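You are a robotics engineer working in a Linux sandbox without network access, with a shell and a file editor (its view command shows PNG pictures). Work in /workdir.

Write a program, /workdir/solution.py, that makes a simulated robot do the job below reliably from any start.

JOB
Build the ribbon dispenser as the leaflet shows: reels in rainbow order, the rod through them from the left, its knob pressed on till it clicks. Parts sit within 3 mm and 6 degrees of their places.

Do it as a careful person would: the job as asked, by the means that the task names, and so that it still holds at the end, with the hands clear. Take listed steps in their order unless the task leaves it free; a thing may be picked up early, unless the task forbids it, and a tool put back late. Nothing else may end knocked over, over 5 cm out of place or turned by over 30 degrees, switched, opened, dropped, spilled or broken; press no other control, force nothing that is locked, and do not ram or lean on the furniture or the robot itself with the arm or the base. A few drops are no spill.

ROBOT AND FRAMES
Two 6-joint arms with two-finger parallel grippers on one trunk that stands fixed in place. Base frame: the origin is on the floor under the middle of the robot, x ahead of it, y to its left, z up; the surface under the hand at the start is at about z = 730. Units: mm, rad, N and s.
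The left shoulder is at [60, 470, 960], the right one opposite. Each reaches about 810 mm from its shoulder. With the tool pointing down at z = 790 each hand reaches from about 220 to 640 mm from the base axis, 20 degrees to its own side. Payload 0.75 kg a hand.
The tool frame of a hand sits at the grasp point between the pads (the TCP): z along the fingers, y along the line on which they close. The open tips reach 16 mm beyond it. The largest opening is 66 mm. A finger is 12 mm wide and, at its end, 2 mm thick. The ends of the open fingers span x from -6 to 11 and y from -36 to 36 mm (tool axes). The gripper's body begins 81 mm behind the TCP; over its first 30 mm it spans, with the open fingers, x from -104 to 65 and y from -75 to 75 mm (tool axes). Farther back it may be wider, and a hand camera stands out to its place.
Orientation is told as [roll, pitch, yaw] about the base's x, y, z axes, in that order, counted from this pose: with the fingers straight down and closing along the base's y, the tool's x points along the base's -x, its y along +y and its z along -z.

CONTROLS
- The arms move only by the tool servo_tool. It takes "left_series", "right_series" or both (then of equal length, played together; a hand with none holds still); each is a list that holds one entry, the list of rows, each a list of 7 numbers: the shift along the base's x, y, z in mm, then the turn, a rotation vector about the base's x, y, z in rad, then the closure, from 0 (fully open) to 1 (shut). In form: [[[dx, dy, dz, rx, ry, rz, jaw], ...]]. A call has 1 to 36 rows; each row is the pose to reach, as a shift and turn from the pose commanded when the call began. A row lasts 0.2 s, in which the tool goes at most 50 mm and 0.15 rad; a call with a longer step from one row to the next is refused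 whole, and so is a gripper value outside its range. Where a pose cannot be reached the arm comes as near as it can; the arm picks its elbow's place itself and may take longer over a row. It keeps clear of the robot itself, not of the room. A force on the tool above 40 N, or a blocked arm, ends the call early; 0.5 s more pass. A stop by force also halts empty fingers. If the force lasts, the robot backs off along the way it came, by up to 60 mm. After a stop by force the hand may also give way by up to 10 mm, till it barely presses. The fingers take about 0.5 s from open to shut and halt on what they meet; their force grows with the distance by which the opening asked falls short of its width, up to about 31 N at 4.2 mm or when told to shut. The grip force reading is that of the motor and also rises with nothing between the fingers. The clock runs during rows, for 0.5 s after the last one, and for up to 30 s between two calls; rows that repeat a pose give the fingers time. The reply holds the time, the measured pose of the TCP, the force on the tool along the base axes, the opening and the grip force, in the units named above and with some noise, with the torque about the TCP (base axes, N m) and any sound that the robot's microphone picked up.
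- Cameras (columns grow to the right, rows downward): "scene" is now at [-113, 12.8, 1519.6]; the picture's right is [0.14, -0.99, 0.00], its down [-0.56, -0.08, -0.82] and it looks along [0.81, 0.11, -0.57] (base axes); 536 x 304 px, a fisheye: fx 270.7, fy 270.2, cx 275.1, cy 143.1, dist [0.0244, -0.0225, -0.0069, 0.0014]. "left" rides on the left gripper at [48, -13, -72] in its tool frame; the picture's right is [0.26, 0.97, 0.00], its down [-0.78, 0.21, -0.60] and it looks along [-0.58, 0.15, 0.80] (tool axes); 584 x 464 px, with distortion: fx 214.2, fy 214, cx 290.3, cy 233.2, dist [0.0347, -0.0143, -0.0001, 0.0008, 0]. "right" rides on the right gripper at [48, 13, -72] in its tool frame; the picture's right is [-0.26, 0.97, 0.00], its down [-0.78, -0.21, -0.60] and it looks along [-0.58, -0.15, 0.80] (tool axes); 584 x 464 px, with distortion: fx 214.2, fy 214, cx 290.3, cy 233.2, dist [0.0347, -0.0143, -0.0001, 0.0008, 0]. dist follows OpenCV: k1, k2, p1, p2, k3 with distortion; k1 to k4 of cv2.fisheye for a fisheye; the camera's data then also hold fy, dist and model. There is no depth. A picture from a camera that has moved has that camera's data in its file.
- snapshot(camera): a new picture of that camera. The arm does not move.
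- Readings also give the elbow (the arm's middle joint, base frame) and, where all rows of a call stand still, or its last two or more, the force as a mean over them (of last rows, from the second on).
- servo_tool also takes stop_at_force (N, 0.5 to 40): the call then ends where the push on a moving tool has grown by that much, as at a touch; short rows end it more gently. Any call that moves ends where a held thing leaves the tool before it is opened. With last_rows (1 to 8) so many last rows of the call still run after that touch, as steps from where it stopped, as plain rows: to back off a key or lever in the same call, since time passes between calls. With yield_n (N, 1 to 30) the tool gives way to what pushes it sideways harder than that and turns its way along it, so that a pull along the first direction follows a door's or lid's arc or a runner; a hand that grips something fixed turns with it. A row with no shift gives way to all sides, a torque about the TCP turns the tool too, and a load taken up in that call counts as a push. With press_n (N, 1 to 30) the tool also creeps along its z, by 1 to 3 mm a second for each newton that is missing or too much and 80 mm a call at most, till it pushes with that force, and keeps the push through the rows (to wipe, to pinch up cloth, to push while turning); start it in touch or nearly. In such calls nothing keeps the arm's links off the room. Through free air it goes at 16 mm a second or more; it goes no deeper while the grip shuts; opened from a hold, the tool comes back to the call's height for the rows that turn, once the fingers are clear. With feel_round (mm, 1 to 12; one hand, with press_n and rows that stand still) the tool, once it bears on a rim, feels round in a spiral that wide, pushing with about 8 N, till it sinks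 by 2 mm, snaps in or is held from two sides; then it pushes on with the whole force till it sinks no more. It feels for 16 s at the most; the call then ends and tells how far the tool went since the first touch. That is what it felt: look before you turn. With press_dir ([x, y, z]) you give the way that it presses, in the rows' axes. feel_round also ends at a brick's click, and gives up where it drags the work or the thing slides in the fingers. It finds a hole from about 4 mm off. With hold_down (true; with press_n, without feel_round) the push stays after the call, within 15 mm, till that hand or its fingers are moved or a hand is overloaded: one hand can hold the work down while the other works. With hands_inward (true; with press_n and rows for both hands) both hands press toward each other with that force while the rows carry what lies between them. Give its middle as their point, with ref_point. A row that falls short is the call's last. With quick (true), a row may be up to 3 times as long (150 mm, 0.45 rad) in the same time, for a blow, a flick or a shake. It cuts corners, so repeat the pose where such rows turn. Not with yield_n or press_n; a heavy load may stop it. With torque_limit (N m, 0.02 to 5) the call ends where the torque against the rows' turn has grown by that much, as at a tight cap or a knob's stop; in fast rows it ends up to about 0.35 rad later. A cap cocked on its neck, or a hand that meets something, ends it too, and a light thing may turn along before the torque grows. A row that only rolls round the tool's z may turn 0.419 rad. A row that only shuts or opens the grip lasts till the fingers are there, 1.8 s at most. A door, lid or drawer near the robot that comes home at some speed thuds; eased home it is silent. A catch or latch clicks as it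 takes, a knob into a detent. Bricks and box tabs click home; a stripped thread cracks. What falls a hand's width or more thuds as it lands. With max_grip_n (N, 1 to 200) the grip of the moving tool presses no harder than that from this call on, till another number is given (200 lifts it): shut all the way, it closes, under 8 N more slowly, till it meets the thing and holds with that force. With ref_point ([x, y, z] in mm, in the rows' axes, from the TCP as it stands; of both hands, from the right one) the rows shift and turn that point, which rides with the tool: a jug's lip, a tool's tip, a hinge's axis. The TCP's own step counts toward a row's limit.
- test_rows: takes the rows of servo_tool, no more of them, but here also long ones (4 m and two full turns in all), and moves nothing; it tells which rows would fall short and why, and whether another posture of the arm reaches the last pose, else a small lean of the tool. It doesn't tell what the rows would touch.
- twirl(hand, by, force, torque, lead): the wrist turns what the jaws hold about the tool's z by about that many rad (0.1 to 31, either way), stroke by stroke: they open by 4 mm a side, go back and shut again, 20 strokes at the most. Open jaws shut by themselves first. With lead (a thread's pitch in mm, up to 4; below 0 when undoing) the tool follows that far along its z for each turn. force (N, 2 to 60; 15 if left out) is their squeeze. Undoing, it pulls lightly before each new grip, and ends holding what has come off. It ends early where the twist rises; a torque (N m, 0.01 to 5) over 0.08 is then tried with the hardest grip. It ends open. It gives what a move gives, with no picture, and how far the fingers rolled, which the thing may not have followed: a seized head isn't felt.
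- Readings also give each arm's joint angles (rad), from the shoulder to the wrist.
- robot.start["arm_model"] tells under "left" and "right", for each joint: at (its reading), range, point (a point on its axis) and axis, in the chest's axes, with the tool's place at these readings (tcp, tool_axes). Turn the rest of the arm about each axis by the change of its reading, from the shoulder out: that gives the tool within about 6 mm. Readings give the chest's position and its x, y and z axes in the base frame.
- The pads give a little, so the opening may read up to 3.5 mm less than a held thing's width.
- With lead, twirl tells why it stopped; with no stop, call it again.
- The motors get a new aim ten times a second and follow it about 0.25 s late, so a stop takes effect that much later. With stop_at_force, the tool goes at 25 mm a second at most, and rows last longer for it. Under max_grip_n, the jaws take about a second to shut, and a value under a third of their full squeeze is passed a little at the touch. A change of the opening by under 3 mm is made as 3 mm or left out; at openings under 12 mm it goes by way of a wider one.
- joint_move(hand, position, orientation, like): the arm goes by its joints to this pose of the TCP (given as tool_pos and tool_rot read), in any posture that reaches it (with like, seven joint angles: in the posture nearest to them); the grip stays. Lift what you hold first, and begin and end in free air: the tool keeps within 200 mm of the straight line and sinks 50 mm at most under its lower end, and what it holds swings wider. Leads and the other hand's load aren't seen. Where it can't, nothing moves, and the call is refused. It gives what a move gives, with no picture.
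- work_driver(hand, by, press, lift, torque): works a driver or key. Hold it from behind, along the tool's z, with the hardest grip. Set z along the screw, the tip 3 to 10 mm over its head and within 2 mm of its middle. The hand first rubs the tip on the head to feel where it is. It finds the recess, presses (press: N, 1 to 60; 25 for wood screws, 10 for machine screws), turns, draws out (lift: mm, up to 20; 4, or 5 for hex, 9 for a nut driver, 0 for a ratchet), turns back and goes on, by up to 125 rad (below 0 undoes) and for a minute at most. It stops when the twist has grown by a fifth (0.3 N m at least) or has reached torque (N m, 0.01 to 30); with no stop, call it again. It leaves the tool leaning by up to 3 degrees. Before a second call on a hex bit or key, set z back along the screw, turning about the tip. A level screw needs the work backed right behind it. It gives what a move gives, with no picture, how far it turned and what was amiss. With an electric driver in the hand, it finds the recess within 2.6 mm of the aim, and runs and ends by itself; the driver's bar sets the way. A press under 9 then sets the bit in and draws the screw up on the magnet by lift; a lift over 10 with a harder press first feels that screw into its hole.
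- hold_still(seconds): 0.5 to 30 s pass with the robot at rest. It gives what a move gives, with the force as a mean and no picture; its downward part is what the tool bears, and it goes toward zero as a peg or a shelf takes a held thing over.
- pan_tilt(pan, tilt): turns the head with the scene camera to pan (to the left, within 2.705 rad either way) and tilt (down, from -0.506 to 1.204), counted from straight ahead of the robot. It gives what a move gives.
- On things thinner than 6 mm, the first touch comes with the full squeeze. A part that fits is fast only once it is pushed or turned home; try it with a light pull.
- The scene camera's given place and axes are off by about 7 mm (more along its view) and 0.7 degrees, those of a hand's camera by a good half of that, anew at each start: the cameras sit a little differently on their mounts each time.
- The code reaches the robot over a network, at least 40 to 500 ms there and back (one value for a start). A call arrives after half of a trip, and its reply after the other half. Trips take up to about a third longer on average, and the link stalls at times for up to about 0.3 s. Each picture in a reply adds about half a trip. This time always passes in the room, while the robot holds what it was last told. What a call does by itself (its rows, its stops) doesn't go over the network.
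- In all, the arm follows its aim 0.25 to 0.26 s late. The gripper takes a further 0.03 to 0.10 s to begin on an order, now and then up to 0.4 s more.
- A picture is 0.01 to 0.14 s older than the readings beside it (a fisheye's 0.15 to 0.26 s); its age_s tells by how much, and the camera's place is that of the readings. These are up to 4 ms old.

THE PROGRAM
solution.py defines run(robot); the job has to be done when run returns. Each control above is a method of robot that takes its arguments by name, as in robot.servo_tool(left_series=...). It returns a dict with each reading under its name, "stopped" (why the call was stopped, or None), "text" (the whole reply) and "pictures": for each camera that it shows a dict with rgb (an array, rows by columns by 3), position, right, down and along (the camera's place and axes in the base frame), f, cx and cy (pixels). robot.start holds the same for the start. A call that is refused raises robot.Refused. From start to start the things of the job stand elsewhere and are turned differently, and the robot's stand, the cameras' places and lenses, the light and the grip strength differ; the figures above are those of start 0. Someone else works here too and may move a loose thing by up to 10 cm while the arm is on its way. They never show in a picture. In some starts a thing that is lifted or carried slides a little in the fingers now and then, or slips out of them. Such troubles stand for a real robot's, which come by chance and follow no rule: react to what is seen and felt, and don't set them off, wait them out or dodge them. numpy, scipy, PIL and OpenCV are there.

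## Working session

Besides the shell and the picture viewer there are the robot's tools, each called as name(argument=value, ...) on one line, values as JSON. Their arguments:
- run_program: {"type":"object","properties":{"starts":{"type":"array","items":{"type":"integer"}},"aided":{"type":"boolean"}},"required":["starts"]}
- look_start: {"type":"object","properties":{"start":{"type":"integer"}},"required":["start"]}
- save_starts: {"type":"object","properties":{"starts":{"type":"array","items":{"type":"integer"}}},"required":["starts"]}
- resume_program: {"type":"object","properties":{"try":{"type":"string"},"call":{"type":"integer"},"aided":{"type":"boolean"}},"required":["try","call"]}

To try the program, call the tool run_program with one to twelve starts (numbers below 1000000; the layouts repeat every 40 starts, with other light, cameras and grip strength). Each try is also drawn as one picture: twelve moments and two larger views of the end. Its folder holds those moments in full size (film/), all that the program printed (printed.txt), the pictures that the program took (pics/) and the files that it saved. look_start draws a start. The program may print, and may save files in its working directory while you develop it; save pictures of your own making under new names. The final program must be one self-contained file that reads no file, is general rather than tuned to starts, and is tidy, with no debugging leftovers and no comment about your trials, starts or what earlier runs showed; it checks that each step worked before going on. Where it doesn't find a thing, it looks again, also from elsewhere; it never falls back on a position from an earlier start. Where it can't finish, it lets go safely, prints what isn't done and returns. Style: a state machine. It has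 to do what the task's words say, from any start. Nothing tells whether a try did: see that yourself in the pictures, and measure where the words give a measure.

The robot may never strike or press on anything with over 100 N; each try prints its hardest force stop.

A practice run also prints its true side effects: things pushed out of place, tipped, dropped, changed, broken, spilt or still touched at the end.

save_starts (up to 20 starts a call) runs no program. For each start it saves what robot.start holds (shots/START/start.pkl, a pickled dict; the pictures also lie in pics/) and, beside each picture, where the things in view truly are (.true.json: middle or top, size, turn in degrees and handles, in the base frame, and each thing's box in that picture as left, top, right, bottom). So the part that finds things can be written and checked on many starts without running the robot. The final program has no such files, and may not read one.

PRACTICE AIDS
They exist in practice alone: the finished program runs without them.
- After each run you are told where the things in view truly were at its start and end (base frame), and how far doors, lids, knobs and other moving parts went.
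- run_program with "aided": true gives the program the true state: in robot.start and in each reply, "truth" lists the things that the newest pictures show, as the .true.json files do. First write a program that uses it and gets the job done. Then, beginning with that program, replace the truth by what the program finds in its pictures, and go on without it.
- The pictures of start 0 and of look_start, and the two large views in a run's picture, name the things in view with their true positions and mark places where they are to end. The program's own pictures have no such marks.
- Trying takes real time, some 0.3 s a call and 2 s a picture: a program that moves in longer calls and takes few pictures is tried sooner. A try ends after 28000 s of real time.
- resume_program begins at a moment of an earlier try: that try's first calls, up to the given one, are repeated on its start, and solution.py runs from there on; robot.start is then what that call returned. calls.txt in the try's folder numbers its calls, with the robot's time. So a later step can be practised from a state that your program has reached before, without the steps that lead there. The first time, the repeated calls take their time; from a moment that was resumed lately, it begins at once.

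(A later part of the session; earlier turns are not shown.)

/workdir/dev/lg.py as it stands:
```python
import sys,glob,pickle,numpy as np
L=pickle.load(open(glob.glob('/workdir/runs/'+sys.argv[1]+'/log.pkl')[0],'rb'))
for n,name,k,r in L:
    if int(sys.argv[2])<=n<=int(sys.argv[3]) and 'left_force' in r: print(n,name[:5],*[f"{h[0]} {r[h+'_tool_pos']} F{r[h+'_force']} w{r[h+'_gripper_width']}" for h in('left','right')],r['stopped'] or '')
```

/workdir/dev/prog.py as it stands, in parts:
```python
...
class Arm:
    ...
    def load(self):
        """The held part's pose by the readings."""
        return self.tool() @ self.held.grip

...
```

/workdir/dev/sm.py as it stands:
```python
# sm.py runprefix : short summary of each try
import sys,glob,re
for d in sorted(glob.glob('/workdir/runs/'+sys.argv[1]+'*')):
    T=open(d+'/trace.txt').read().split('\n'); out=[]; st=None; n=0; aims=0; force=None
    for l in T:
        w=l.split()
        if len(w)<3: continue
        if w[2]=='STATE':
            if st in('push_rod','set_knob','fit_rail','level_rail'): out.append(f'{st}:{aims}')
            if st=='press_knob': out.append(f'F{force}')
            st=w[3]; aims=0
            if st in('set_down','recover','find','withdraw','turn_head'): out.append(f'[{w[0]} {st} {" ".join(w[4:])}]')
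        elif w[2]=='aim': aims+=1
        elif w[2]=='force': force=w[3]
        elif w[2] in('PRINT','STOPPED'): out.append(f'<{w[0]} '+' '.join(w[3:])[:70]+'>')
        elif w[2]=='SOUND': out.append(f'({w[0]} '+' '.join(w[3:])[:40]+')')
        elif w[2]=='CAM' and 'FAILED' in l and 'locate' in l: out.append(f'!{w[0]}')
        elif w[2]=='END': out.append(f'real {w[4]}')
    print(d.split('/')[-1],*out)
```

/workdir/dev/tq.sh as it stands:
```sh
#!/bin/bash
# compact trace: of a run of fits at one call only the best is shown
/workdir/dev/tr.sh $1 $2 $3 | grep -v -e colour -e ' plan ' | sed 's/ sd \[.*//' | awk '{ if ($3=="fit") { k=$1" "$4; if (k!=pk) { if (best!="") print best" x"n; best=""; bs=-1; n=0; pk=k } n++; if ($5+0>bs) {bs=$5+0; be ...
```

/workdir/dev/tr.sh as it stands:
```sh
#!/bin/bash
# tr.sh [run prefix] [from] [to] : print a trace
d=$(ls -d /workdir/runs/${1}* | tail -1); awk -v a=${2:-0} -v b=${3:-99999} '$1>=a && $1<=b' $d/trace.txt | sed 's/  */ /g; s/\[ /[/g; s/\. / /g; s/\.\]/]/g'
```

```bash
cd /workdir/dev; python3 sm.py 043 | cut -c1-900; cat ov.py | head -30
```

```text
043_start1 [40 set_down cheek] <41 TEST DROP of cheek in row 8> <41 TEST DROP of cheek in row 8> [41 recover cheek] [44 find cheek] [68 set_down cheek] [77 find cheek] [102 set_down cheek] <105 the cheek has slid in the fingers> [105 recover cheek] [106 withdraw cheek] [108 set_down cheek] [118 find cheek] <137 the cheek has slid in the fingers> [137 recover cheek] [138 withdraw cheek] <163 TEST DROP of cheek in row 8> <163 TEST DROP of cheek in row 8> [163 recover cheek] [166 find cheek] <180 stopped in row 6 (left hand): the held thing left the tool; the comman> <180 stopped in row 6 (left hand): the held thing left the tool; the comman> [180 recover cheek] [183 find cheek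] [198 set_down cheek] <208 the cheek is not where it was set down> [208 recover cheek] [209 find cheek] [231 set_down cheek] [240 find cheek] [262 set_down cheek] <274 GIVE UP cheek> <286 the dispenser is built> real
043_start10 [38 set_down cheek] <39 TEST DROP of cheek in row 5> <39 TEST DROP of cheek in row 5> [39 recover cheek] [42 find cheek] <51 the cheek is not where it was> [51 recover cheek] [54 find cheek] [72 set_down cheek] [82 find cheek] [99 set_down cheek] [110 find cheek] <157 TEST DROP of cheek in row 12> <157 TEST DROP of cheek in row 12> [157 recover cheek] [160 find cheek] <167 no grasp is found for the cheek> [167 recover cheek] [168 find cheek] <174 no grasp is found for the cheek> [174 recover cheek] [175 find cheek] <181 no grasp is found for the cheek> [181 recover cheek] [182 find cheek] <188 no grasp is found for the cheek> [188 recover cheek] <189 GIVE UP cheek> <200 the dispenser is built> real 636
043_start15 <41 TEST DROP of cheek in row 8> <41 TEST DROP of cheek in row 8> [41 recover cheek] [44 find cheek] <91 TEST DROP of cheek in row 9> <91 TEST DROP of cheek in row 9> [91 recover cheek] [94 find cheek] [112 set_down cheek] [123 find cheek] <163 the dispenser is built> real 633
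043_start2 [42 set_down cheek] <43 TEST DROP of cheek in row 10> <43 TEST DROP of cheek in row 10> [43 recover cheek] [46 find cheek] [96 set_down cheek] <97 TEST DROP of cheek in row 4> <97 TEST DROP of cheek in row 4> [97 recover cheek] [100 find cheek] <115 no grasp is found for the cheek> [115 recover cheek] [118 find cheek] <132 no grasp is found for the cheek> [132 recover cheek] [135 find cheek] <149 no grasp is found for the cheek> [149 recover cheek] [152 find cheek] <166 no grasp is found for the cheek> [166 recover cheek] <169 GIVE UP cheek> <179 the dispenser is built> real 579
043_start20 !20 [38 set_down cheek] <39 TEST DROP of cheek in row 7> <39 TEST DROP of cheek in row 7> [39 recover cheek] [42 find cheek] <65 stopped in row 7 (left hand): the held thing left the tool; the comman> <65 stopped in row 7 (left hand): the held thing left the tool; the comman> [65 recover cheek] [68 find cheek] <91 stopped in row 8 (left hand): the held thing left the tool; the comman> <91 stopped in row 8 (left hand): the held thing left the tool; the comman> [91 recover cheek] [94 find cheek] [119 set_down cheek] <128 the cheek is not where it was set down> [128 recover cheek] [129 find cheek] [157 set_down cheek] <169 the cheek is not where it was set down> [169 recover cheek] <170 GIVE UP cheek> [183 set_down cheek] <184 TEST DROP of cheek in row 12> <184 TEST DROP of cheek in row 12> [184 recover cheek] [187 find cheek] [210 set_down cheek] <219 the cheek is not where it 
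043_start24 [39 set_down cheek] <40 TEST DROP of cheek in row 3> <40 TEST DROP of cheek in row 3> [40 recover cheek] [43 find cheek] [62 set_down cheek] [72 find cheek] <109 the cheek is not where it was> [109 recover cheek] [110 find cheek] [127 set_down cheek] <128 TEST DROP of cheek in row 15> (128 ['heard: thud']) <128 TEST DROP of cheek in row 15> [128 recover cheek] [131 find cheek] [151 set_down cheek] [161 find cheek] <204 the dispenser is built> real 752
043_start4 !21 [40 set_down cheek] <41 TEST DROP of cheek in row 10> <41 TEST DROP of cheek in row 10> [41 recover cheek] [44 find cheek] [67 set_down cheek] <71 a pose was out of reach> [71 recover cheek] [72 withdraw cheek] [74 set_down cheek] <79 a pose was out of reach> [79 recover cheek] [80 withdraw cheek] [82 set_down cheek] <87 a pose was out of reach> [87 recover cheek] [88 withdraw cheek] [90 set_down cheek] <101 the cheek is not where it was set down> [101 recover cheek] <102 GIVE UP cheek> <112 TEST DROP of cheek in row 14> <112 TEST DROP of cheek in row 14> [112 recover cheek] [115 find cheek] [141 set_down cheek] [151 find cheek] <188 the dispenser is built> real 624
043_start5 <43 TEST DROP of cheek in row 13> <43 TEST DROP of cheek in row 13> [43 recover cheek] [46 find cheek] <60 no grasp is found for the cheek> [60 recover cheek] [61 find cheek] <69 no grasp is found for the cheek> [69 recover cheek] [72 find cheek] <80 no grasp is found for the cheek> [80 recover cheek] [83 find cheek] <91 no grasp is found for the cheek> [91 recover cheek] <94 GIVE UP cheek> <103 TEST DROP of cheek in row 14> <103 TEST DROP of cheek in row 14> [103 recover cheek] [104 withdraw cheek] [106 set_down cheek] <109 the cheek has slid in the fingers> [109 recover cheek] [110 withdraw cheek] [112 set_down cheek] [121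 find cheek] <168 the dispenser is built> real 483
# ov.py run out scale cols half  n[:x,y,z] ...   crops of logged views with the last fit of each drawn
from lib import *
sys.path.insert(0,'/workdir/dev'); import prog
run=sorted(glob.glob(f'/workdir/runs/{sys.argv[1]}*'))[-1]; s=float(sys.argv[3]); cols=int(sys.argv[4]); half=int(sys.argv[5]); ims=[]
F=pickle.load(open(run+'/fits.pkl','rb'))
def B(b): return [(eval(n),f) for n,f in b]
for a in sys.argv[6:]:
    raw=a.endswith('r'); a=a.rstrip('r'); n=int(a.split(':')[0]); v,b,prior,cov=pickle.load(open(f'{run}/views/{n:03d}.pkl','rb')); v.rgb=v.rgb.astype(np.float32)
    fs=[f for f in F if any(x[0]==n for x in f[2])]; sets=[]; c=None
    if fs:
        f=max(fs,key=lambda f:f[6][2]); _,bb,car=[x for x in f[2] if x[0]==n][0]; fr=car@f[6][0]; c=fr[:3,3]; b=[(f[1],fr)]+bb
        sets=[edge_traces(v,[0],B(b),2,2.0),edge_traces(v,[1,2],B(b),2,3.0)]
    else: sets=[edge_traces(v,[0,1],B(b),2),grid_traces(v,B(b),2)]
    if ':' in a: c=[float(x) for x in a.split(':')[1].split(',')]
    im=overlay(v,[] if raw else sets,around(v,c,half) if half and c is not None else None,s,.75); cv2.putText(im,str(n),(3,14),0,.5,(0,255,255)); ims.append(im)
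show(sys.argv[2],tile(ims,cols))
```

```bash
cd /workdir/dev; ./tq.sh 043_start20 112 128 | cut -c1-150 | awk '{k=$1" "$2; if(k==p&&($2=="fit"||$2=="colour")){c++; if(c<2)print} else {c=0; print}; p=k}' | grep -v colour | head -70; ./tq.sh 043_start20 164 169 | cut -c1-150 | tail -12;  ./tq.sh 043_start1 203 208 | cut -c1-150 | tail -8; ./tq.sh 043_start4 96 101 | cut -c1-150 | tail -8; python3 ov.py 043_start20 a 2 4 75 120 124 128 163 169 215 219
```

```text
364 cam 1.20 0/1 [-0 0.2 0 -0 0 0 ] s0 0.3s
364 fit CHEEK 108 0.64 [0.2 0.2 -0.2 -0.4 0.4 -0.3] x30
364 spot cheek True 1 [20.8 134.5 12 ] [-0 0.2 1 ]
364 fit CHEEK 108 0.65 [0.1 0.3 -0.1 -0.3 0.4 -0.2] x1
369 move l 7 at [22.7 135 24.6] err [1.8 0.4 -0.3 0.1 0.2 0 ] F [-7 5 2]
370 move l 1 at [20.2 134 24.4] err [-0.6 -0.6 -0.5 0 -0 -0 ] F [9 -5 -3]
370 cam 1.13 0/1 [-0.2 -0.2 -0.3 0 -0 -0 ] s0 0.1s
370 fit CHEEK 107 0.67 [-0 -0.2 -0 0.1 -0.2 -0 ] x1
372 jaw l 0 52.8
372 cam 1.12 0/1 [0.1 0.1 -0.2 0 0 -0 ] s0 0.1s
372 fit CHEEK 91 0.66 [0 0.2 0.1 0.1 0.2 -0.3] x1
374 move l 7 at [17.7 134.4 54.9] err [-1.7 0.3 -4 0.1 0.4 -0.2] F [4 -3 -4]
374 STATE review_grip cheek
374 cam 1.21 0/1 [-0.1 0.1 -0.1 -0 0 -0.1] s0 0.1s
374 fit CHEEK 104 0.74 [0 0 -0.1 0.2 0 -0 ] x8
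374 STATE set_down cheek
380 move l 23 at [-123.7 85.5 48.9] err [-1.2 -1.4 -0.2 0 -0.1 -0.1] F [-2 1 0]
380 cam 1.01 0/1 [0.4 -0.1 -0 -0.1 0.1 -0.1] s0 0.1s
380 fit CHEEK 101 0.72 [0 0 0.1 -0.1 -0 0 ] x8
382 move l 3 at [-122.5 87.5 28.2] err [-0 0.6 0.1 -0.1 0.1 -0.1] F [-2 3 2]
382 cam 1.02 0/1 [0.4 -0.1 -0.2 -0 0 -0 ] s0 0.1s
382 fit CHEEK 94 0.66 [0 -0 0 -0.1 -0 0 ] x8
384 press l err [0.9 1.5 -0.3 0.3 -0.1 0.1] want [-0 -0 -1] F [-2 2 2]
384 STATE release cheek
387 jaw l 66.0 66.0
390 move l 9 at [-126.1 119.5 61.8] err [0.2 -0.9 0 0 -0.2 -0.3] F [4 -4 -4]
390 STATE check cheek
390 cam 1.13 0/1 [0.1 0.1 -0.3 -0.1 0 0 ] s0 0.1s
390 fit CHEEK 43 0.28 [1.5 0.3 -1.1 2.9 -0.7 -2.7] x1
390 PRINT the cheek is not where it was set down
390 STATE recover cheek
504 cam 1.19 0/1 [0.3 0.1 -0.2 -0 0 -0 ] s0 0.1s
504 fit CHEEK 105 0.69 [-0.1 -0.2 0.1 0.2 -0 0.1] x8
506 press r err [3.9 2.1 1.4 0.2 -0.7 -0 ] want [-0 -0 -1] F [0 -1 1]
506 STATE release cheek
509 jaw r 66.0 65.7
511 move r 9 at [-139.7 -18.1 94.7] err [4.6 2.5 2.2 0.6 -0.4 0.2] F [4 3 -1]
511 STATE check cheek
511 cam 1.17 0/1 [-0.2 0 -0.2 0 0 -0 ] s0 0.1s
511 fit CHEEK 39 0.23 [0.5 2.8 1.4 0.6 0.4 0.4] x1
511 PRINT the cheek is not where it was set down
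511 STATE recover cheek
97 STATE release cheek
99 jaw l 66.0 65.7
292 move l 9 at [-101.1 23.7 80.3] err [-0.7 -0.8 1.2 -0.1 -0.4 -0.3] F [4 -6 -2]
292 STATE check cheek
292 cam 1.10 0/1 [0.2 -0 -0.2 -0 0.2 -0.1] s0 0.1s
292 fit CHEEK 27 0.16 [1.6 -0.4 0 0.3 0.1 0.2] x1
292 PRINT the cheek is not where it was set down
292 STATE recover cheekTraceback (most recent call last):
  File "/workdir/dev/ov.py", line 8, in <module>
    raw=a.endswith('r'); a=a.rstrip('r'); n=int(a.split(':')[0]); v,b,prior,cov=pickle.load(open(f'{run}/views/{n:03d}.pkl','rb')); v.rgb=v.rgb.astype(np.float32)
                                                                                            ~~~~^^^^^^^^^^^^^^^^^^^^^^^^^^^^^^^^^
FileNotFoundError: [Errno 2] No such file or directory: '/workdir/runs/043_start20/views/120.pkl'
```

```bash
cd /workdir/dev; ls ../runs/043_start20/views | tr '\n' ' '; ls ../runs/043_start1/views | tr '\n' ' '; python3 ov.py 043_start20 a 2 4 75 124 128 165 169 215 219;  python3 ov.py 043_start1 b 2 4 75 204 208; grep -A6 -B8 "out of reach" ../runs/043_start4/trace.txt | grep -v " fit " | cut -c1-160 | head -30; python3 lg.py 043_start4 71 71 | cut -c1-900
```

```text
006.pkl 008.pkl 010.pkl 012.pkl 014.pkl 016.pkl 020.pkl 022.pkl 024.pkl 026.pkl 028.pkl 030.pkl 032.pkl 034.pkl 036.pkl 038.pkl 045.pkl 047.pkl 052.pkl 057.pkl 059.pkl 062.pkl 064.pkl 071.pkl 073.pkl 078.pkl 083.pkl 085.pkl 088.pkl 090.pkl 098.pkl 100.pkl 105.pkl 110.pkl 112.pkl 115.pkl 117.pkl 119.pkl 121.pkl 123.pkl 128.pkl 132.pkl 134.pkl 139.pkl 144.pkl 149.pkl 153.pkl 155.pkl 157.pkl 160.pkl 164.pkl 169.pkl 175.pkl 179.pkl 181.pkl 183.pkl 190.pkl 192.pkl 197.pkl 202.pkl 204.pkl 206.pkl 208.pkl 210.pkl 212.pkl 214.pkl 219.pkl 222.pkl 224.pkl 229.pkl 234.pkl 236.pkl 238.pkl 240.pkl 242.pkl 245.pkl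 248.pkl 253.pkl 256.pkl 261.pkl 263.pkl 268.pkl 273.pkl 277.pkl 279.pkl 281.pkl 283.pkl 285.pkl 290.pkl 294.pkl 296.pkl 298.pkl 300.pkl 006.pkl 008.pkl 010.pkl 012.pkl 014.pkl 016.pkl 020.pkl 022.pkl 024.pkl 026.pkl 028.pkl 031.pkl 033.pkl 036.pkl 038.pkl 040.pkl 047.pkl 049.pkl 054.pkl 059.pkl 061.pkl 064.pkl 066.pkl 068.pkl 070.pkl 072.pkl 077.pkl 079.pkl 081.pkl 086.pkl 091.pkl 096.pkl 098.pkl 100.pkl 102.pkl 105.pkl 108.pkl 110.pkl 113.pkl 118.pkl 120.pkl 122.pkl 124.pkl 127.pkl 129.pkl 131.pkl 133.pkl 135.pkl 137.pkl 140.pkl 142.pkl 144.pkl 147.pkl 151.pkl 155.pkl 158.pkl 160.pkl 162.pkl 169.pkl 171.pkl 173.pkl 175.pkl 177.pkl 179.pkl 186.pkl 188.pkl 190.pkl 192.pkl 194.pkl 196.pkl 198.pkl 201.pkl 203.pkl 208.pkl 211.pkl 213.pkl 218.pkl 223.pkl 225.pkl 227.pkl 229.pkl 231.pkl 233.pkl 235.pkl 240.pkl 242.pkl 244.pkl 249.pkl 254.pkl 256.pkl 258.pkl 260.pkl 262.pkl 265.pkl 269.pkl 274.pkl 277.pkl 282.pkl 284.pkl  71  242 PRINT a pose was out of reach
 71  242 STATE recover cheek
 72  244 STATE withdraw cheek
 73  246   move l 3 at [-126.2   81.4   51.4] err [ 0.4  0.5 -4.6  0.8 -0.1  0. ] F [ 1 -4 -3]
 73  246 STATE review_grip cheek
 74  246   cam 1.01 0/1 [ 0.1 -0.  -0.1  0.   0.   0. ] s0 0.2s
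--
 79  254 PRINT a pose was out of reach
 79  254 STATE recover cheek
 80  256 STATE withdraw cheek
 81  257   move l 3 at [-126.3   80.2   52.6] err [ 0.3 -0.7 -3.4  0.3 -0.2 -0. ] F [ 1 -3 -3]
 81  257 STATE review_grip cheek
 82  257   cam 1.00 0/1 [ 0.2  0.1 -0.1  0.   0.   0. ] s0 0.2s
--
 87  264 PRINT a pose was out of reach
 87  264 STATE recover cheek
 88  266 STATE withdraw cheek
 89  268   move l 3 at [-126.6   82.    52.1] err [ 0.   1.1 -3.9  0.7 -0.2 -0.1] F [ 2 -5 -3]
 89  268 STATE review_grip cheek
 90  268   cam 1.01 0/1 [ 0.   0.1 -0.1  0.   0.   0. ] s0 0.2s
71 servo l [281.9, -19.4, 791.3] F[-1.4, 3.8, 1.1] w52.8 r [329.7, -409.3, 989.4] F[3.1, 1.2, 0.0] w66.0 Traceback (most recent call last):
  File "/workdir/dev/ov.py", line 8, in <module>
    raw=a.endswith('r'); a=a.rstrip('r'); n=int(a.split(':')[0]); v,b,prior,cov=pickle.load(open(f'{run}/views/{n:03d}.pkl','rb')); v.rgb=v.rgb.astype(np.float32)
                                                                                            ~~~~^^^^^^^^^^^^^^^^^^^^^^^^^^^^^^^^^
FileNotFoundError: [Errno 2] No such file or directory: '/workdir/runs/043_start20/views/124.pkl'
Traceback (most recent call last):
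  File "/workdir/dev/ov.py", line 8, in <module>
    raw=a.endswith('r'); a=a.rstrip('r'); n=int(a.split(':')[0]); v,b,prior,cov=pickle.load(open(f'{run}/views/{n:03d}.pkl','rb')); v.rgb=v.rgb.astype(np.float32)
                                                                                            ~~~~^^^^^^^^^^^^^^^^^^^^^^^^^^^^^^^^^
FileNotFoundError: [Errno 2] No such file or directory: '/workdir/runs/043_start15/views/204.pkl'
```

View /workdir/v/a.png

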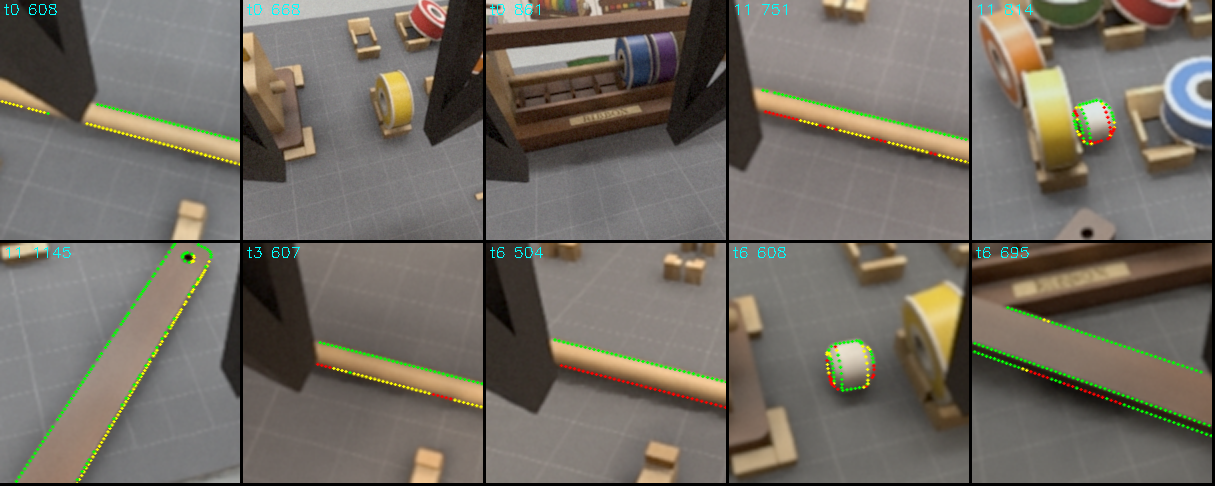

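```bash
cd /workdir/dev; sed -i "s|run=sorted(glob.glob(f'/workdir/runs/{sys.argv\[1\]}\*'))\[-1\]|run=sorted(glob.glob(f'/workdir/runs/{sys.argv[1]}*'))[0]|" ov.py; python3 ov.py 043_start20 a 2 4 75 62 64 123 128 164 169 214 219; python3 - <<'EOF'
import pickle
L=pickle.load(open('/workdir/runs/043_start4/log.pkl','rb'))
print([l for l in L if l[0]==71][0][3]['text'][:700])
L=pickle.load(open('/workdir/runs/043_start20/log.pkl','rb'))
for n in (65,165,166,167,168): r=[l for l in L if l[0]==n][0][3]; print(n,r['text'][:200].replace('\n',' '),r['right_tool_pos'],r['right_force'])
EOF
grep -v " fit \|colour" ../runs/043_start20/trace.txt | awk '$1>=144 && $1<=169' | cut -c1-170 | tail -32
```

```text
t: 242.5
left_tool_pos: [281.9, -19.4, 791.3]
left_tool_rot: [0.318, -0.258, -1.462]
left_force: [-1.4, 3.8, 1.1]
left_ft_torque: [-0.15, -0.04, -0.05]
left_gripper_width: 52.8
left_finger_force: 33.7
left_joint angles: [1.239, 0.679, 0.0, 1.539, -0.428, 0.648, 0.124]
left_elbow: [136.9, 248.0, 1155.9]
right_tool_pos: [329.7, -409.3, 989.4]
right_tool_rot: [0.002, 0.002, 0.003]
right_force: [3.1, 1.2, 0.0]
right_ft_torque: [0.05, 0.02, 0.01]
right_gripper_width: 66.0
right_finger_force: 0.1
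right_joint angles: [0.22, -0.239, 0.0, 2.068, 0.002, 1.316, 0.215]
right_elbow: [46.9, -472.8, 1266.2]
left joints allow a turn about the tool's z of: [3.142, -2.793]
chest position: [-0.2, -0.0, 960.1]

65 t: 209.3 left_tool_pos: [565.4, 30.1, 797.6] left_tool_rot: [0.032, -0.709, -1.523] left_force: [-5.1, 3.0, 0.0] left_ft_torque: [-0.05, -0.07, 0.1] left_gripper_width: 0.0 left_finger_force: 20.5 lef [329.3, -410.0, 990.0] [1.1, 0.3, 0.4]
165 t: 506.0 left_tool_pos: [330.2, 409.9, 990.4] left_tool_rot: [0.004, -0.007, -0.001] left_force: [2.6, -2.1, 0.3] left_ft_torque: [-0.03, 0.03, -0.01] left_gripper_width: 66.0 left_finger_force: 0.1 l [401.4, -81.3, 797.5] [-0.1, -0.6, 0.9]
166 t: 507.6 left_tool_pos: [330.2, 409.9, 990.4] left_tool_rot: [0.004, -0.007, -0.001] left_force: [3.0, -1.5, 0.4] left_ft_torque: [-0.04, 0.09, -0.01] left_gripper_width: 66.0 left_finger_force: 0.1 l [402.9, -80.4, 797.3] [-2.6, -1.9, -0.6]
167 t: 508.7 left_tool_pos: [330.2, 409.9, 990.4] left_tool_rot: [0.004, -0.007, -0.001] left_force: [3.0, -1.3, 0.3] left_mean force: [3.53, -0.92, 0.72] left_ft_torque: [-0.03, 0.02, -0.03] left_gripper [402.9, -80.4, 797.3] [-1.9, -0.7, -0.4]
168 t: 511.3 left_tool_pos: [330.2, 409.9, 990.4] left_tool_rot: [0.004, -0.007, -0.001] left_force: [2.5, -1.1, 0.4] left_ft_torque: [-0.03, 0.02, 0.01] left_gripper_width: 66.0 left_finger_force: 0.1 le [407.8, -114.0, 833.8] [3.7, 2.6, -1.3]
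144  448 plan right 0.3 take [  2.   0. -10.] cam [-10.   0.  -2.] leave [  2.   0. -10.] cam [-10.   0.  -2.] [  0.  -76.3   3.9] tcp [-14.2   0.   49.3] 0.0s
144  448 plan right 0.3 take [  2.   0. -10.] cam [-10.   0.  -2.] leave [  2.   0. -10.] cam [-10.   0.  -2.] [  0.  -76.3   3.9] tcp [-14.2   0.   49.3] 0.0s
144  448 plan right 0.3 take [  2.   0. -10.] cam [-10.   0.  -2.] leave [  2.   0. -10.] cam [-10.   0.  -2.] [  0.  -76.3   3.9] tcp [-14.2   0.   49.3] 0.0s
144  448 STATE take cheek
146  465   move l 44 at [-219.   512.   255.3] err [ 0.5 -0.   0.2  0.2 -0.4 -0.2] F [ 3 -1  0]
148  476   move r 51 at [-111.3   42.4   59.4] err [ 3.1  1.8  1.5 -0.2 -0.   0.4] F [-2 -2  2]
149  476   cam 1.01 0/1 [ 0.5  0.2  0.1 -0.1  0.1  0.1] s0 0.1s
149  476 spot cheek True 1 [-121.1   87.4    5.3] [-0.  0. -1.]
150  481   move r 8 at [-116.6   74.7   21.6] err [ 2.3  2.2  1.9 -0.2 -0.2  0.9] F [-2 -3  2]
151  482   move r 1 at [-115.2   75.3   22. ] err [ 3.7  2.9  2.2 -0.1 -0.4  0.5] F [ 1  1 -2]
152  483   move r 1 at [-114.3   76.4   22.5] err [ 4.6  4.   2.7  0.4 -0.4 -0.1] F [ 5  5 -3]
153  483   cam 0.95 0/1 [ 0.4  0.   0.4 -0.1  0.   0.1] s1 0.1s
154  485   jaw r 0 52.8
155  485   cam 0.93 0/1 [ 0.3 -0.   0.3 -0.1  0.1  0.1] s0 0.1s
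156  488   move r 7 at [-113.1   78.6   55.3] err [ 1.2  2.1 -2.2 -0.   0.4  0.2] F [ 3  2 -3]
156  488 STATE review_grip cheek
157  488   cam 0.97 0/1 [ 0.5 -0.1  0.3 -0.1  0.   0.1] s0 0.1s
157  488 STATE set_down cheek
159  500   move r 37 at [-143.    12.8   81.9] err [ 6.9  0.8  2.4  0.3 -1.  -0.4] F [-1 -1  2]
160  500   cam 1.17 0/1 [ 0.1 -0.  -0.3 -0.1  0.1 -0.1] s0 0.1s
161  502   move r 4 at [-147.2   14.1   60.7] err [ 2.7  2.1  1.1 -0.  -0.7 -0.2] F [-3 -2  1]
162  503   move r 1 at [-146.4   13.2   61.3] err [ 3.5  1.2  1.6  0.2 -0.6 -0.2] F [1 0 0]
163  504   move r 1 at [-146.8   13.3   61.4] err [ 3.2  1.4  1.8  0.2 -0.4 -0.2] F [1 1 0]
164  504   cam 1.19 0/1 [ 0.3  0.1 -0.2 -0.   0.  -0. ] s0 0.1s
165  506   press r err [ 3.9  2.1  1.4  0.2 -0.7 -0. ] want [-0. -0. -1.] F [ 0 -1  1]
165  506 STATE release cheek
167  509   jaw r 66.0 65.7
168  511   move r 9 at [-139.7  -18.1   94.7] err [ 4.6  2.5  2.2  0.6 -0.4  0.2] F [ 4  3 -1]
168  511 STATE check cheek
169  511   cam 1.17 0/1 [-0.2  0.  -0.2  0.   0.  -0. ] s0 0.1s
169  511 PRINT the cheek is not where it was set down
169  511 STATE recover cheek
```

View /workdir/v/a.png

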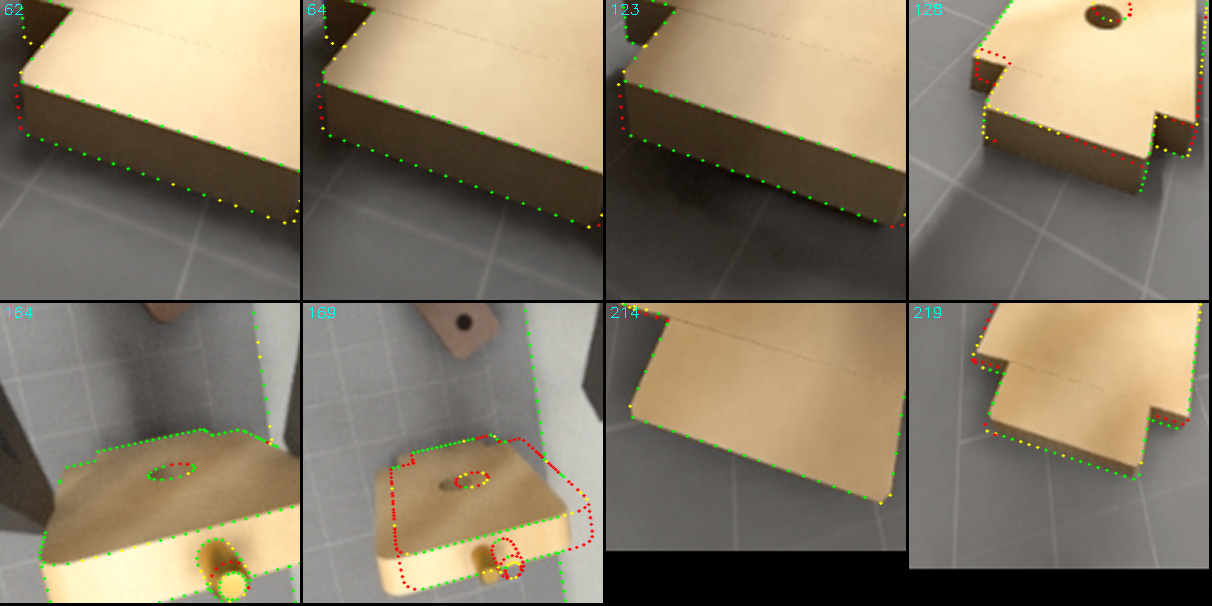

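```bash
cd /workdir/dev; python3 - <<'EOF'
import pickle
L=pickle.load(open('/workdir/runs/043_start4/log.pkl','rb'))
print([l for l in L if l[0]==71][0][3]['text'][700:])
L=pickle.load(open('/workdir/runs/043_start20/log.pkl','rb'))
print([l for l in L if l[0]==65][0][3]['text'][700:])
last=None
for l in L[:150]:
    r=l[3]
    if 'right_tool_pos' in r:
        p=r['right_tool_pos']
        if last is None or max(abs(a-b) for a,b in zip(p,last))>0.5: print(l[0],l[1],list(l[2])[:2],p,r['stopped']); last=p
EOF
grep "move r" ../runs/043_start20/trace.txt | cut -c1-120 | head -12; grep "plan \|jaw\|PRINT\|STATE take\|spot" ../runs/043_start20/trace.txt | awk '$1>=52 && $1<=119' | cut -c1-190 | uniq | grep -B1 -A4 "STATE take"; python3 ov.py 043_start20 a 1 3 0 64 90 117
```

```text
chest axes: [[1.0, 0.0, 0.0], [0.0, 1.0, 0.0], [0.0, 0.0, 1.0]]
head pan, tilt: [0.216, 0.955]
 [[1.0, 0.0, 0.0], [0.0, 1.0, 0.0], [0.0, 0.0, 1.0]]
head pan, tilt: [-0.539, 1.201]
stopped in row 7 (left hand): the held thing left the tool; the commanded pose is now the measured one
1 joint_move ['hand', 'position'] [408.0, -340.9, 987.8] None
5 servo_tool ['right_series'] [378.6, -150.1, 881.3] None
7 servo_tool ['right_series'] [441.1, -249.8, 840.6] None
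9 servo_tool ['right_series'] [360.8, -167.6, 822.6] None
11 servo_tool ['right_series'] [476.7, -131.8, 834.6] None
13 servo_tool ['right_series'] [514.8, -168.7, 829.1] None
15 servo_tool ['right_series'] [450.3, -180.6, 847.4] None
17 servo_tool ['right_series'] [350.5, -393.4, 994.5] None
18 servo_tool ['right_series'] [330.8, -410.5, 989.1] None
50 servo_tool ['right_series'] [512.7, -107.5, 836.5] None
51 servo_tool ['right_series'] [513.2, -80.2, 814.4] None
53 servo_tool ['right_series'] [377.4, -369.0, 993.6] None
54 servo_tool ['right_series'] [329.4, -409.8, 989.7] None
76 servo_tool ['right_series'] [511.6, -104.7, 836.0] None
77 servo_tool ['right_series'] [513.1, -78.8, 813.6] None
79 servo_tool ['right_series'] [379.0, -365.6, 992.5] None
80 servo_tool ['right_series'] [331.5, -408.6, 989.7] None
103 servo_tool ['right_series'] [516.6, -102.7, 837.1] None
104 servo_tool ['right_series'] [520.6, -77.7, 813.8] None
106 servo_tool ['right_series'] [388.0, -359.8, 992.6] None
107 servo_tool ['right_series'] [333.1, -408.5, 989.4] None
137 servo_tool ['right_series'] [410.4, -71.4, 796.6] None
138 servo_tool ['right_series'] [407.9, -62.9, 789.9] None
140 servo_tool ['right_series'] [352.9, -385.6, 991.1] None
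141 servo_tool ['right_series'] [332.0, -407.8, 989.1] None
147 servo_tool ['right_series'] [434.8, -117.4, 851.2] None
148 servo_tool ['right_series'] [435.8, -56.8, 796.8] None
150 servo_tool ['right_series'] [430.2, -25.2, 759.0] None
  5   17   move r 19 at [-173.3  -54.   145.1] err [-1.1  0.8 -2.5 -0.3  0.3 -0.1] F [-3 -2  0]
  7   24   move r 18 at [-107.2 -145.    98.7] err [ 0.6  0.2  0.2 -0.  -0.2 -0. ] F [1 1 1]
  9   32   move r 32 at [-196.2  -60.4   81.2] err [ 0.6 -1.   1.3  0.   0.1  0.2] F [ 2  1 -3]
 11   39   move r 32 at [-73.9 -26.5  96.1] err [-1.5  0.2 -0.1 -0.1  0.2  0.1] F [-5 -3  0]
 13   44   move r 16 at [-35.1 -65.8  93.9] err [ 0.1 -0.9  0.   0.1  0.1 -0. ] F [ 5  2 -2]
 15   51   move r 33 at [-101.7  -75.8  106.3] err [ 1.3 -0.9 -0.3  0.1 -0.3  0. ] F [-4 -2  1]
 18   62   move r 44 at [-219.  -307.9  252.7] err [ 1.1 -0.6 -0.8 -0.2  0.   0.2] F [2 1 1]
 51  167   move r 44 at [-36.6  23.1  80.5] err [ 0.5  0.2 -0.3 -0.1  0.1  0.1] F [-5 -3  0]
 54  178   move r 47 at [-221.6 -306.8  252.6] err [-1.   0.2 -0.9 -0.   0.2 -0.1] F [3 0 1]
 77  249   move r 44 at [-36.8  24.3  79.6] err [ 1.   1.6 -0.8 -0.1  0.1  0.3] F [-3 -3  2]
 80  260   move r 47 at [-218.7 -305.8  253.4] err [ 1.9  1.2 -0.2  0.1 -0.   0.3] F [3 1 0]
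104  332   move r 44 at [-29.4  25.5  80.7] err [ 5.3  2.8 -0.2  0.  -0.2  0.9] F [-6 -3  1]
 57  189 plan right 0.3 take [  2.   0. -10.] cam [-10.   0.  -2.] leave [  2.   0. -10.] cam [-10.   0.  -2.] [  0.  -76.3   3.9] tcp [-14.2   0.   49.3] 0.0s
 57  189 STATE take cheek
 59  200 spot cheek True 1 [ 18.  134.6  12. ] [-0.   0.2  1. ]
 63  207   jaw l 0 52.8
 65  209 PRINT stopped in row 7 (left hand): the held thing left the tool; the commanded pose is now the measured one
 67  212   jaw l 14.0 14.1
--
 83  271 plan right 0.3 take [  2.   0. -10.] cam [-10.   0.  -2.] leave [  2.   0. -10.] cam [-10.   0.  -2.] [  0.  -76.3   3.9] tcp [-14.2   0.   49.3] 0.0s
 83  271 STATE take cheek
 85  281 spot cheek True 1 [ 17.1 134.3  12.1] [-0.   0.2  1. ]
 89  288   jaw l 0 52.8
 91  291 PRINT stopped in row 8 (left hand): the held thing left the tool; the commanded pose is now the measured one
 93  294   jaw l 14.0 14.1
--
110  354 plan right 0.3 take [  2.   0. -10.] cam [-10.   0.  -2.] leave [  2.   0. -10.] cam [-10.   0.  -2.] [  0.  -76.3   3.9] tcp [-14.2   0.   49.3] 0.0s
110  354 STATE take cheek
112  364 spot cheek True 1 [ 20.8 134.5  12. ] [-0.   0.2  1. ]
116  372   jaw l 0 52.8
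```

View /workdir/v/a.png

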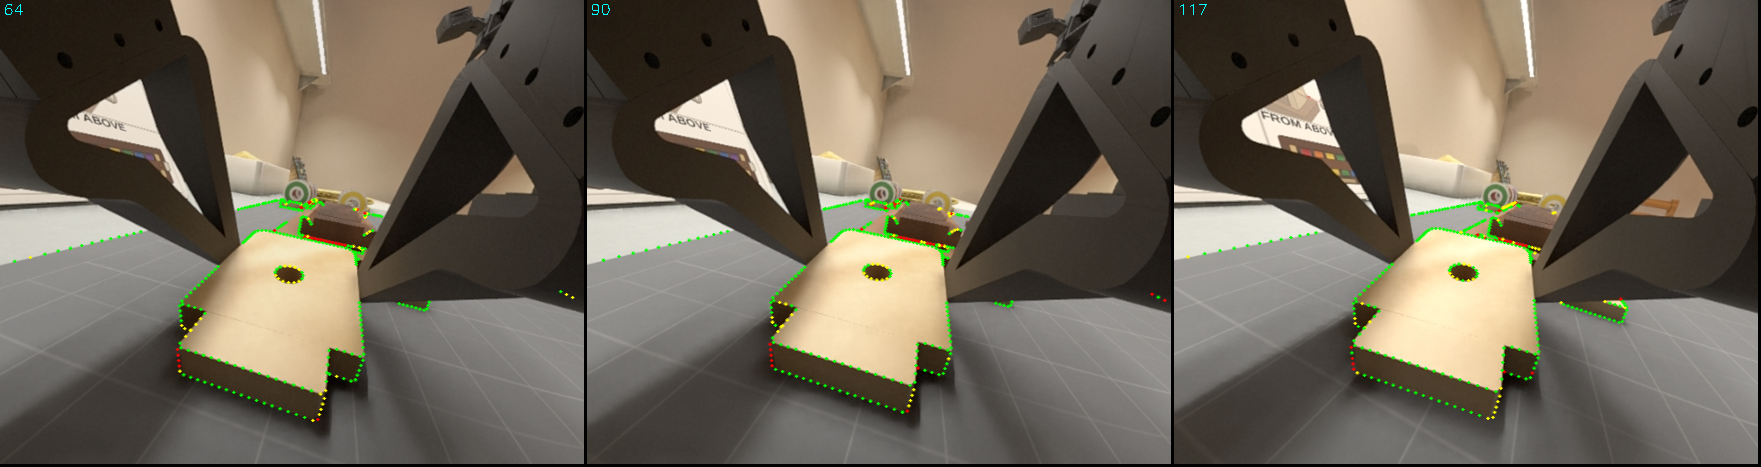

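```bash
cd /workdir/dev; python3 - <<'EOF'
import pickle
L=pickle.load(open('/workdir/runs/043_start4/log.pkl','rb'))
for l in L:
    if 'reach' in l[3]['text'] or l[3].get('stopped'): print(l[0],l[1],repr(l[3].get('stopped')),[x for x in l[3]['text'].split('\n') if 'reach' in x])
l=[l for l in L if l[0]==71][0]; print(l[3].keys()); print(l[2])
EOF
grep -v " fit \|colour" ../runs/043_start4/trace.txt | awk '$1>=67 && $1<=72' | cut -c1-170;  grep -v " fit \|colour" ../runs/043_start4/trace.txt | awk '$1>=90 && $1<=101' | cut -c1-170; sed -n 66,74p ../runs/043_start4/calls.txt | cut -c1-300
```

```text
41 servo_tool 'TEST DROP of cheek in row 10' []
70 servo_tool None ["left hand out of reach, approached as far as the arm can: row 2 (row 2: the arm would meet the robot's body; short by 6.0 mm and 0.0 rad)"]
78 servo_tool None ["left hand out of reach, approached as far as the arm can: row 2 (row 2: the arm would meet the robot's body; short by 15.0 mm and 0.0 rad)"]
86 servo_tool None ["left hand out of reach, approached as far as the arm can: row 1 (row 1: the arm would meet the robot's body; short by 6.0 mm and 0.0 rad)"]
112 servo_tool 'TEST DROP of cheek in row 14' []
dict_keys(['stopped', 'text', 't', 'left_tool_pos', 'left_tool_rot', 'left_force', 'left_ft_torque', 'left_gripper_width', 'left_finger_force', 'left_joint angles', 'left_elbow', 'right_tool_pos', 'right_tool_rot', 'right_force', 'right_ft_torque', 'right_gripper_width', 'right_finger_force', 'right_joint angles', 'right_elbow', "left joints allow a turn about the tool's z of", 'chest position', 'chest axes', 'head pan, tilt'])
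{'left_series': [[[12, 0, 4, 0, 0, 0, 1.0], [12, 0, 4, 0, 0, 0, 1.0]]]}
 67  235   cam 1.02 0/1 [-0.5  0.  -0.2 -0.  -0.1  0. ] s0 0.1s
 67  235 STATE set_down cheek
 68  239   move l 9 at [-126.5   80.7   57.3] err [ 0.2 -0.2  1.3  0.1  0.  -0.3] F [ 2 -5 -3]
 69  239   cam 1.02 0/1 [-0.1 -0.2  0.1  0.   0.   0. ] s0 0.2s
 71  242 PRINT a pose was out of reach
 71  242 STATE recover cheek
 72  244 STATE withdraw cheek
 90  268   cam 1.01 0/1 [ 0.   0.1 -0.1  0.   0.   0. ] s0 0.2s
 90  268 STATE set_down cheek
 93  280   move l 38 at [-110.1    7.1   56.9] err [-0.9  0.5 -1.2  0.2  0.  -0.2] F [-3  6  0]
 94  280   cam 1.03 0/1 [ 0.7  0.2  0.1 -0.1  0.1 -0. ] s1 0.1s
 95  282   move l 3 at [-109.4    7.    36.6] err [-0.1  0.4 -0.5  0.2 -0.2 -0.1] F [0 0 0]
 96  282   cam 0.94 0/1 [ 0.   0.1 -0.1 -0.1  0.1 -0. ] s0 0.0s
 97  285   press l err [-0.2  0.2 -1.2  0.2 -0.1 -0.1] want [-0. -0. -1.] F [0 0 2]
 97  285 STATE release cheek
 99  289   jaw l 66.0 65.7
100  292   move l 9 at [-101.1   23.7   80.3] err [-0.7 -0.8  1.2 -0.1 -0.4 -0.3] F [ 4 -6 -2]
100  292 STATE check cheek
101  292   cam 1.10 0/1 [ 0.2 -0.  -0.2 -0.   0.2 -0.1] s0 0.1s
101  292 PRINT the cheek is not where it was set down
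101  292 STATE recover cheek
66 234.8 s servo_tool
67 235.2 s snapshot
68 238.8 s servo_tool
69 239.2 s snapshot
70 241.2 s servo_tool
71 242.5 s servo_tool
72 244.4 s servo_tool
73 246.2 s servo_tool
74 246.6 s snapshot
```

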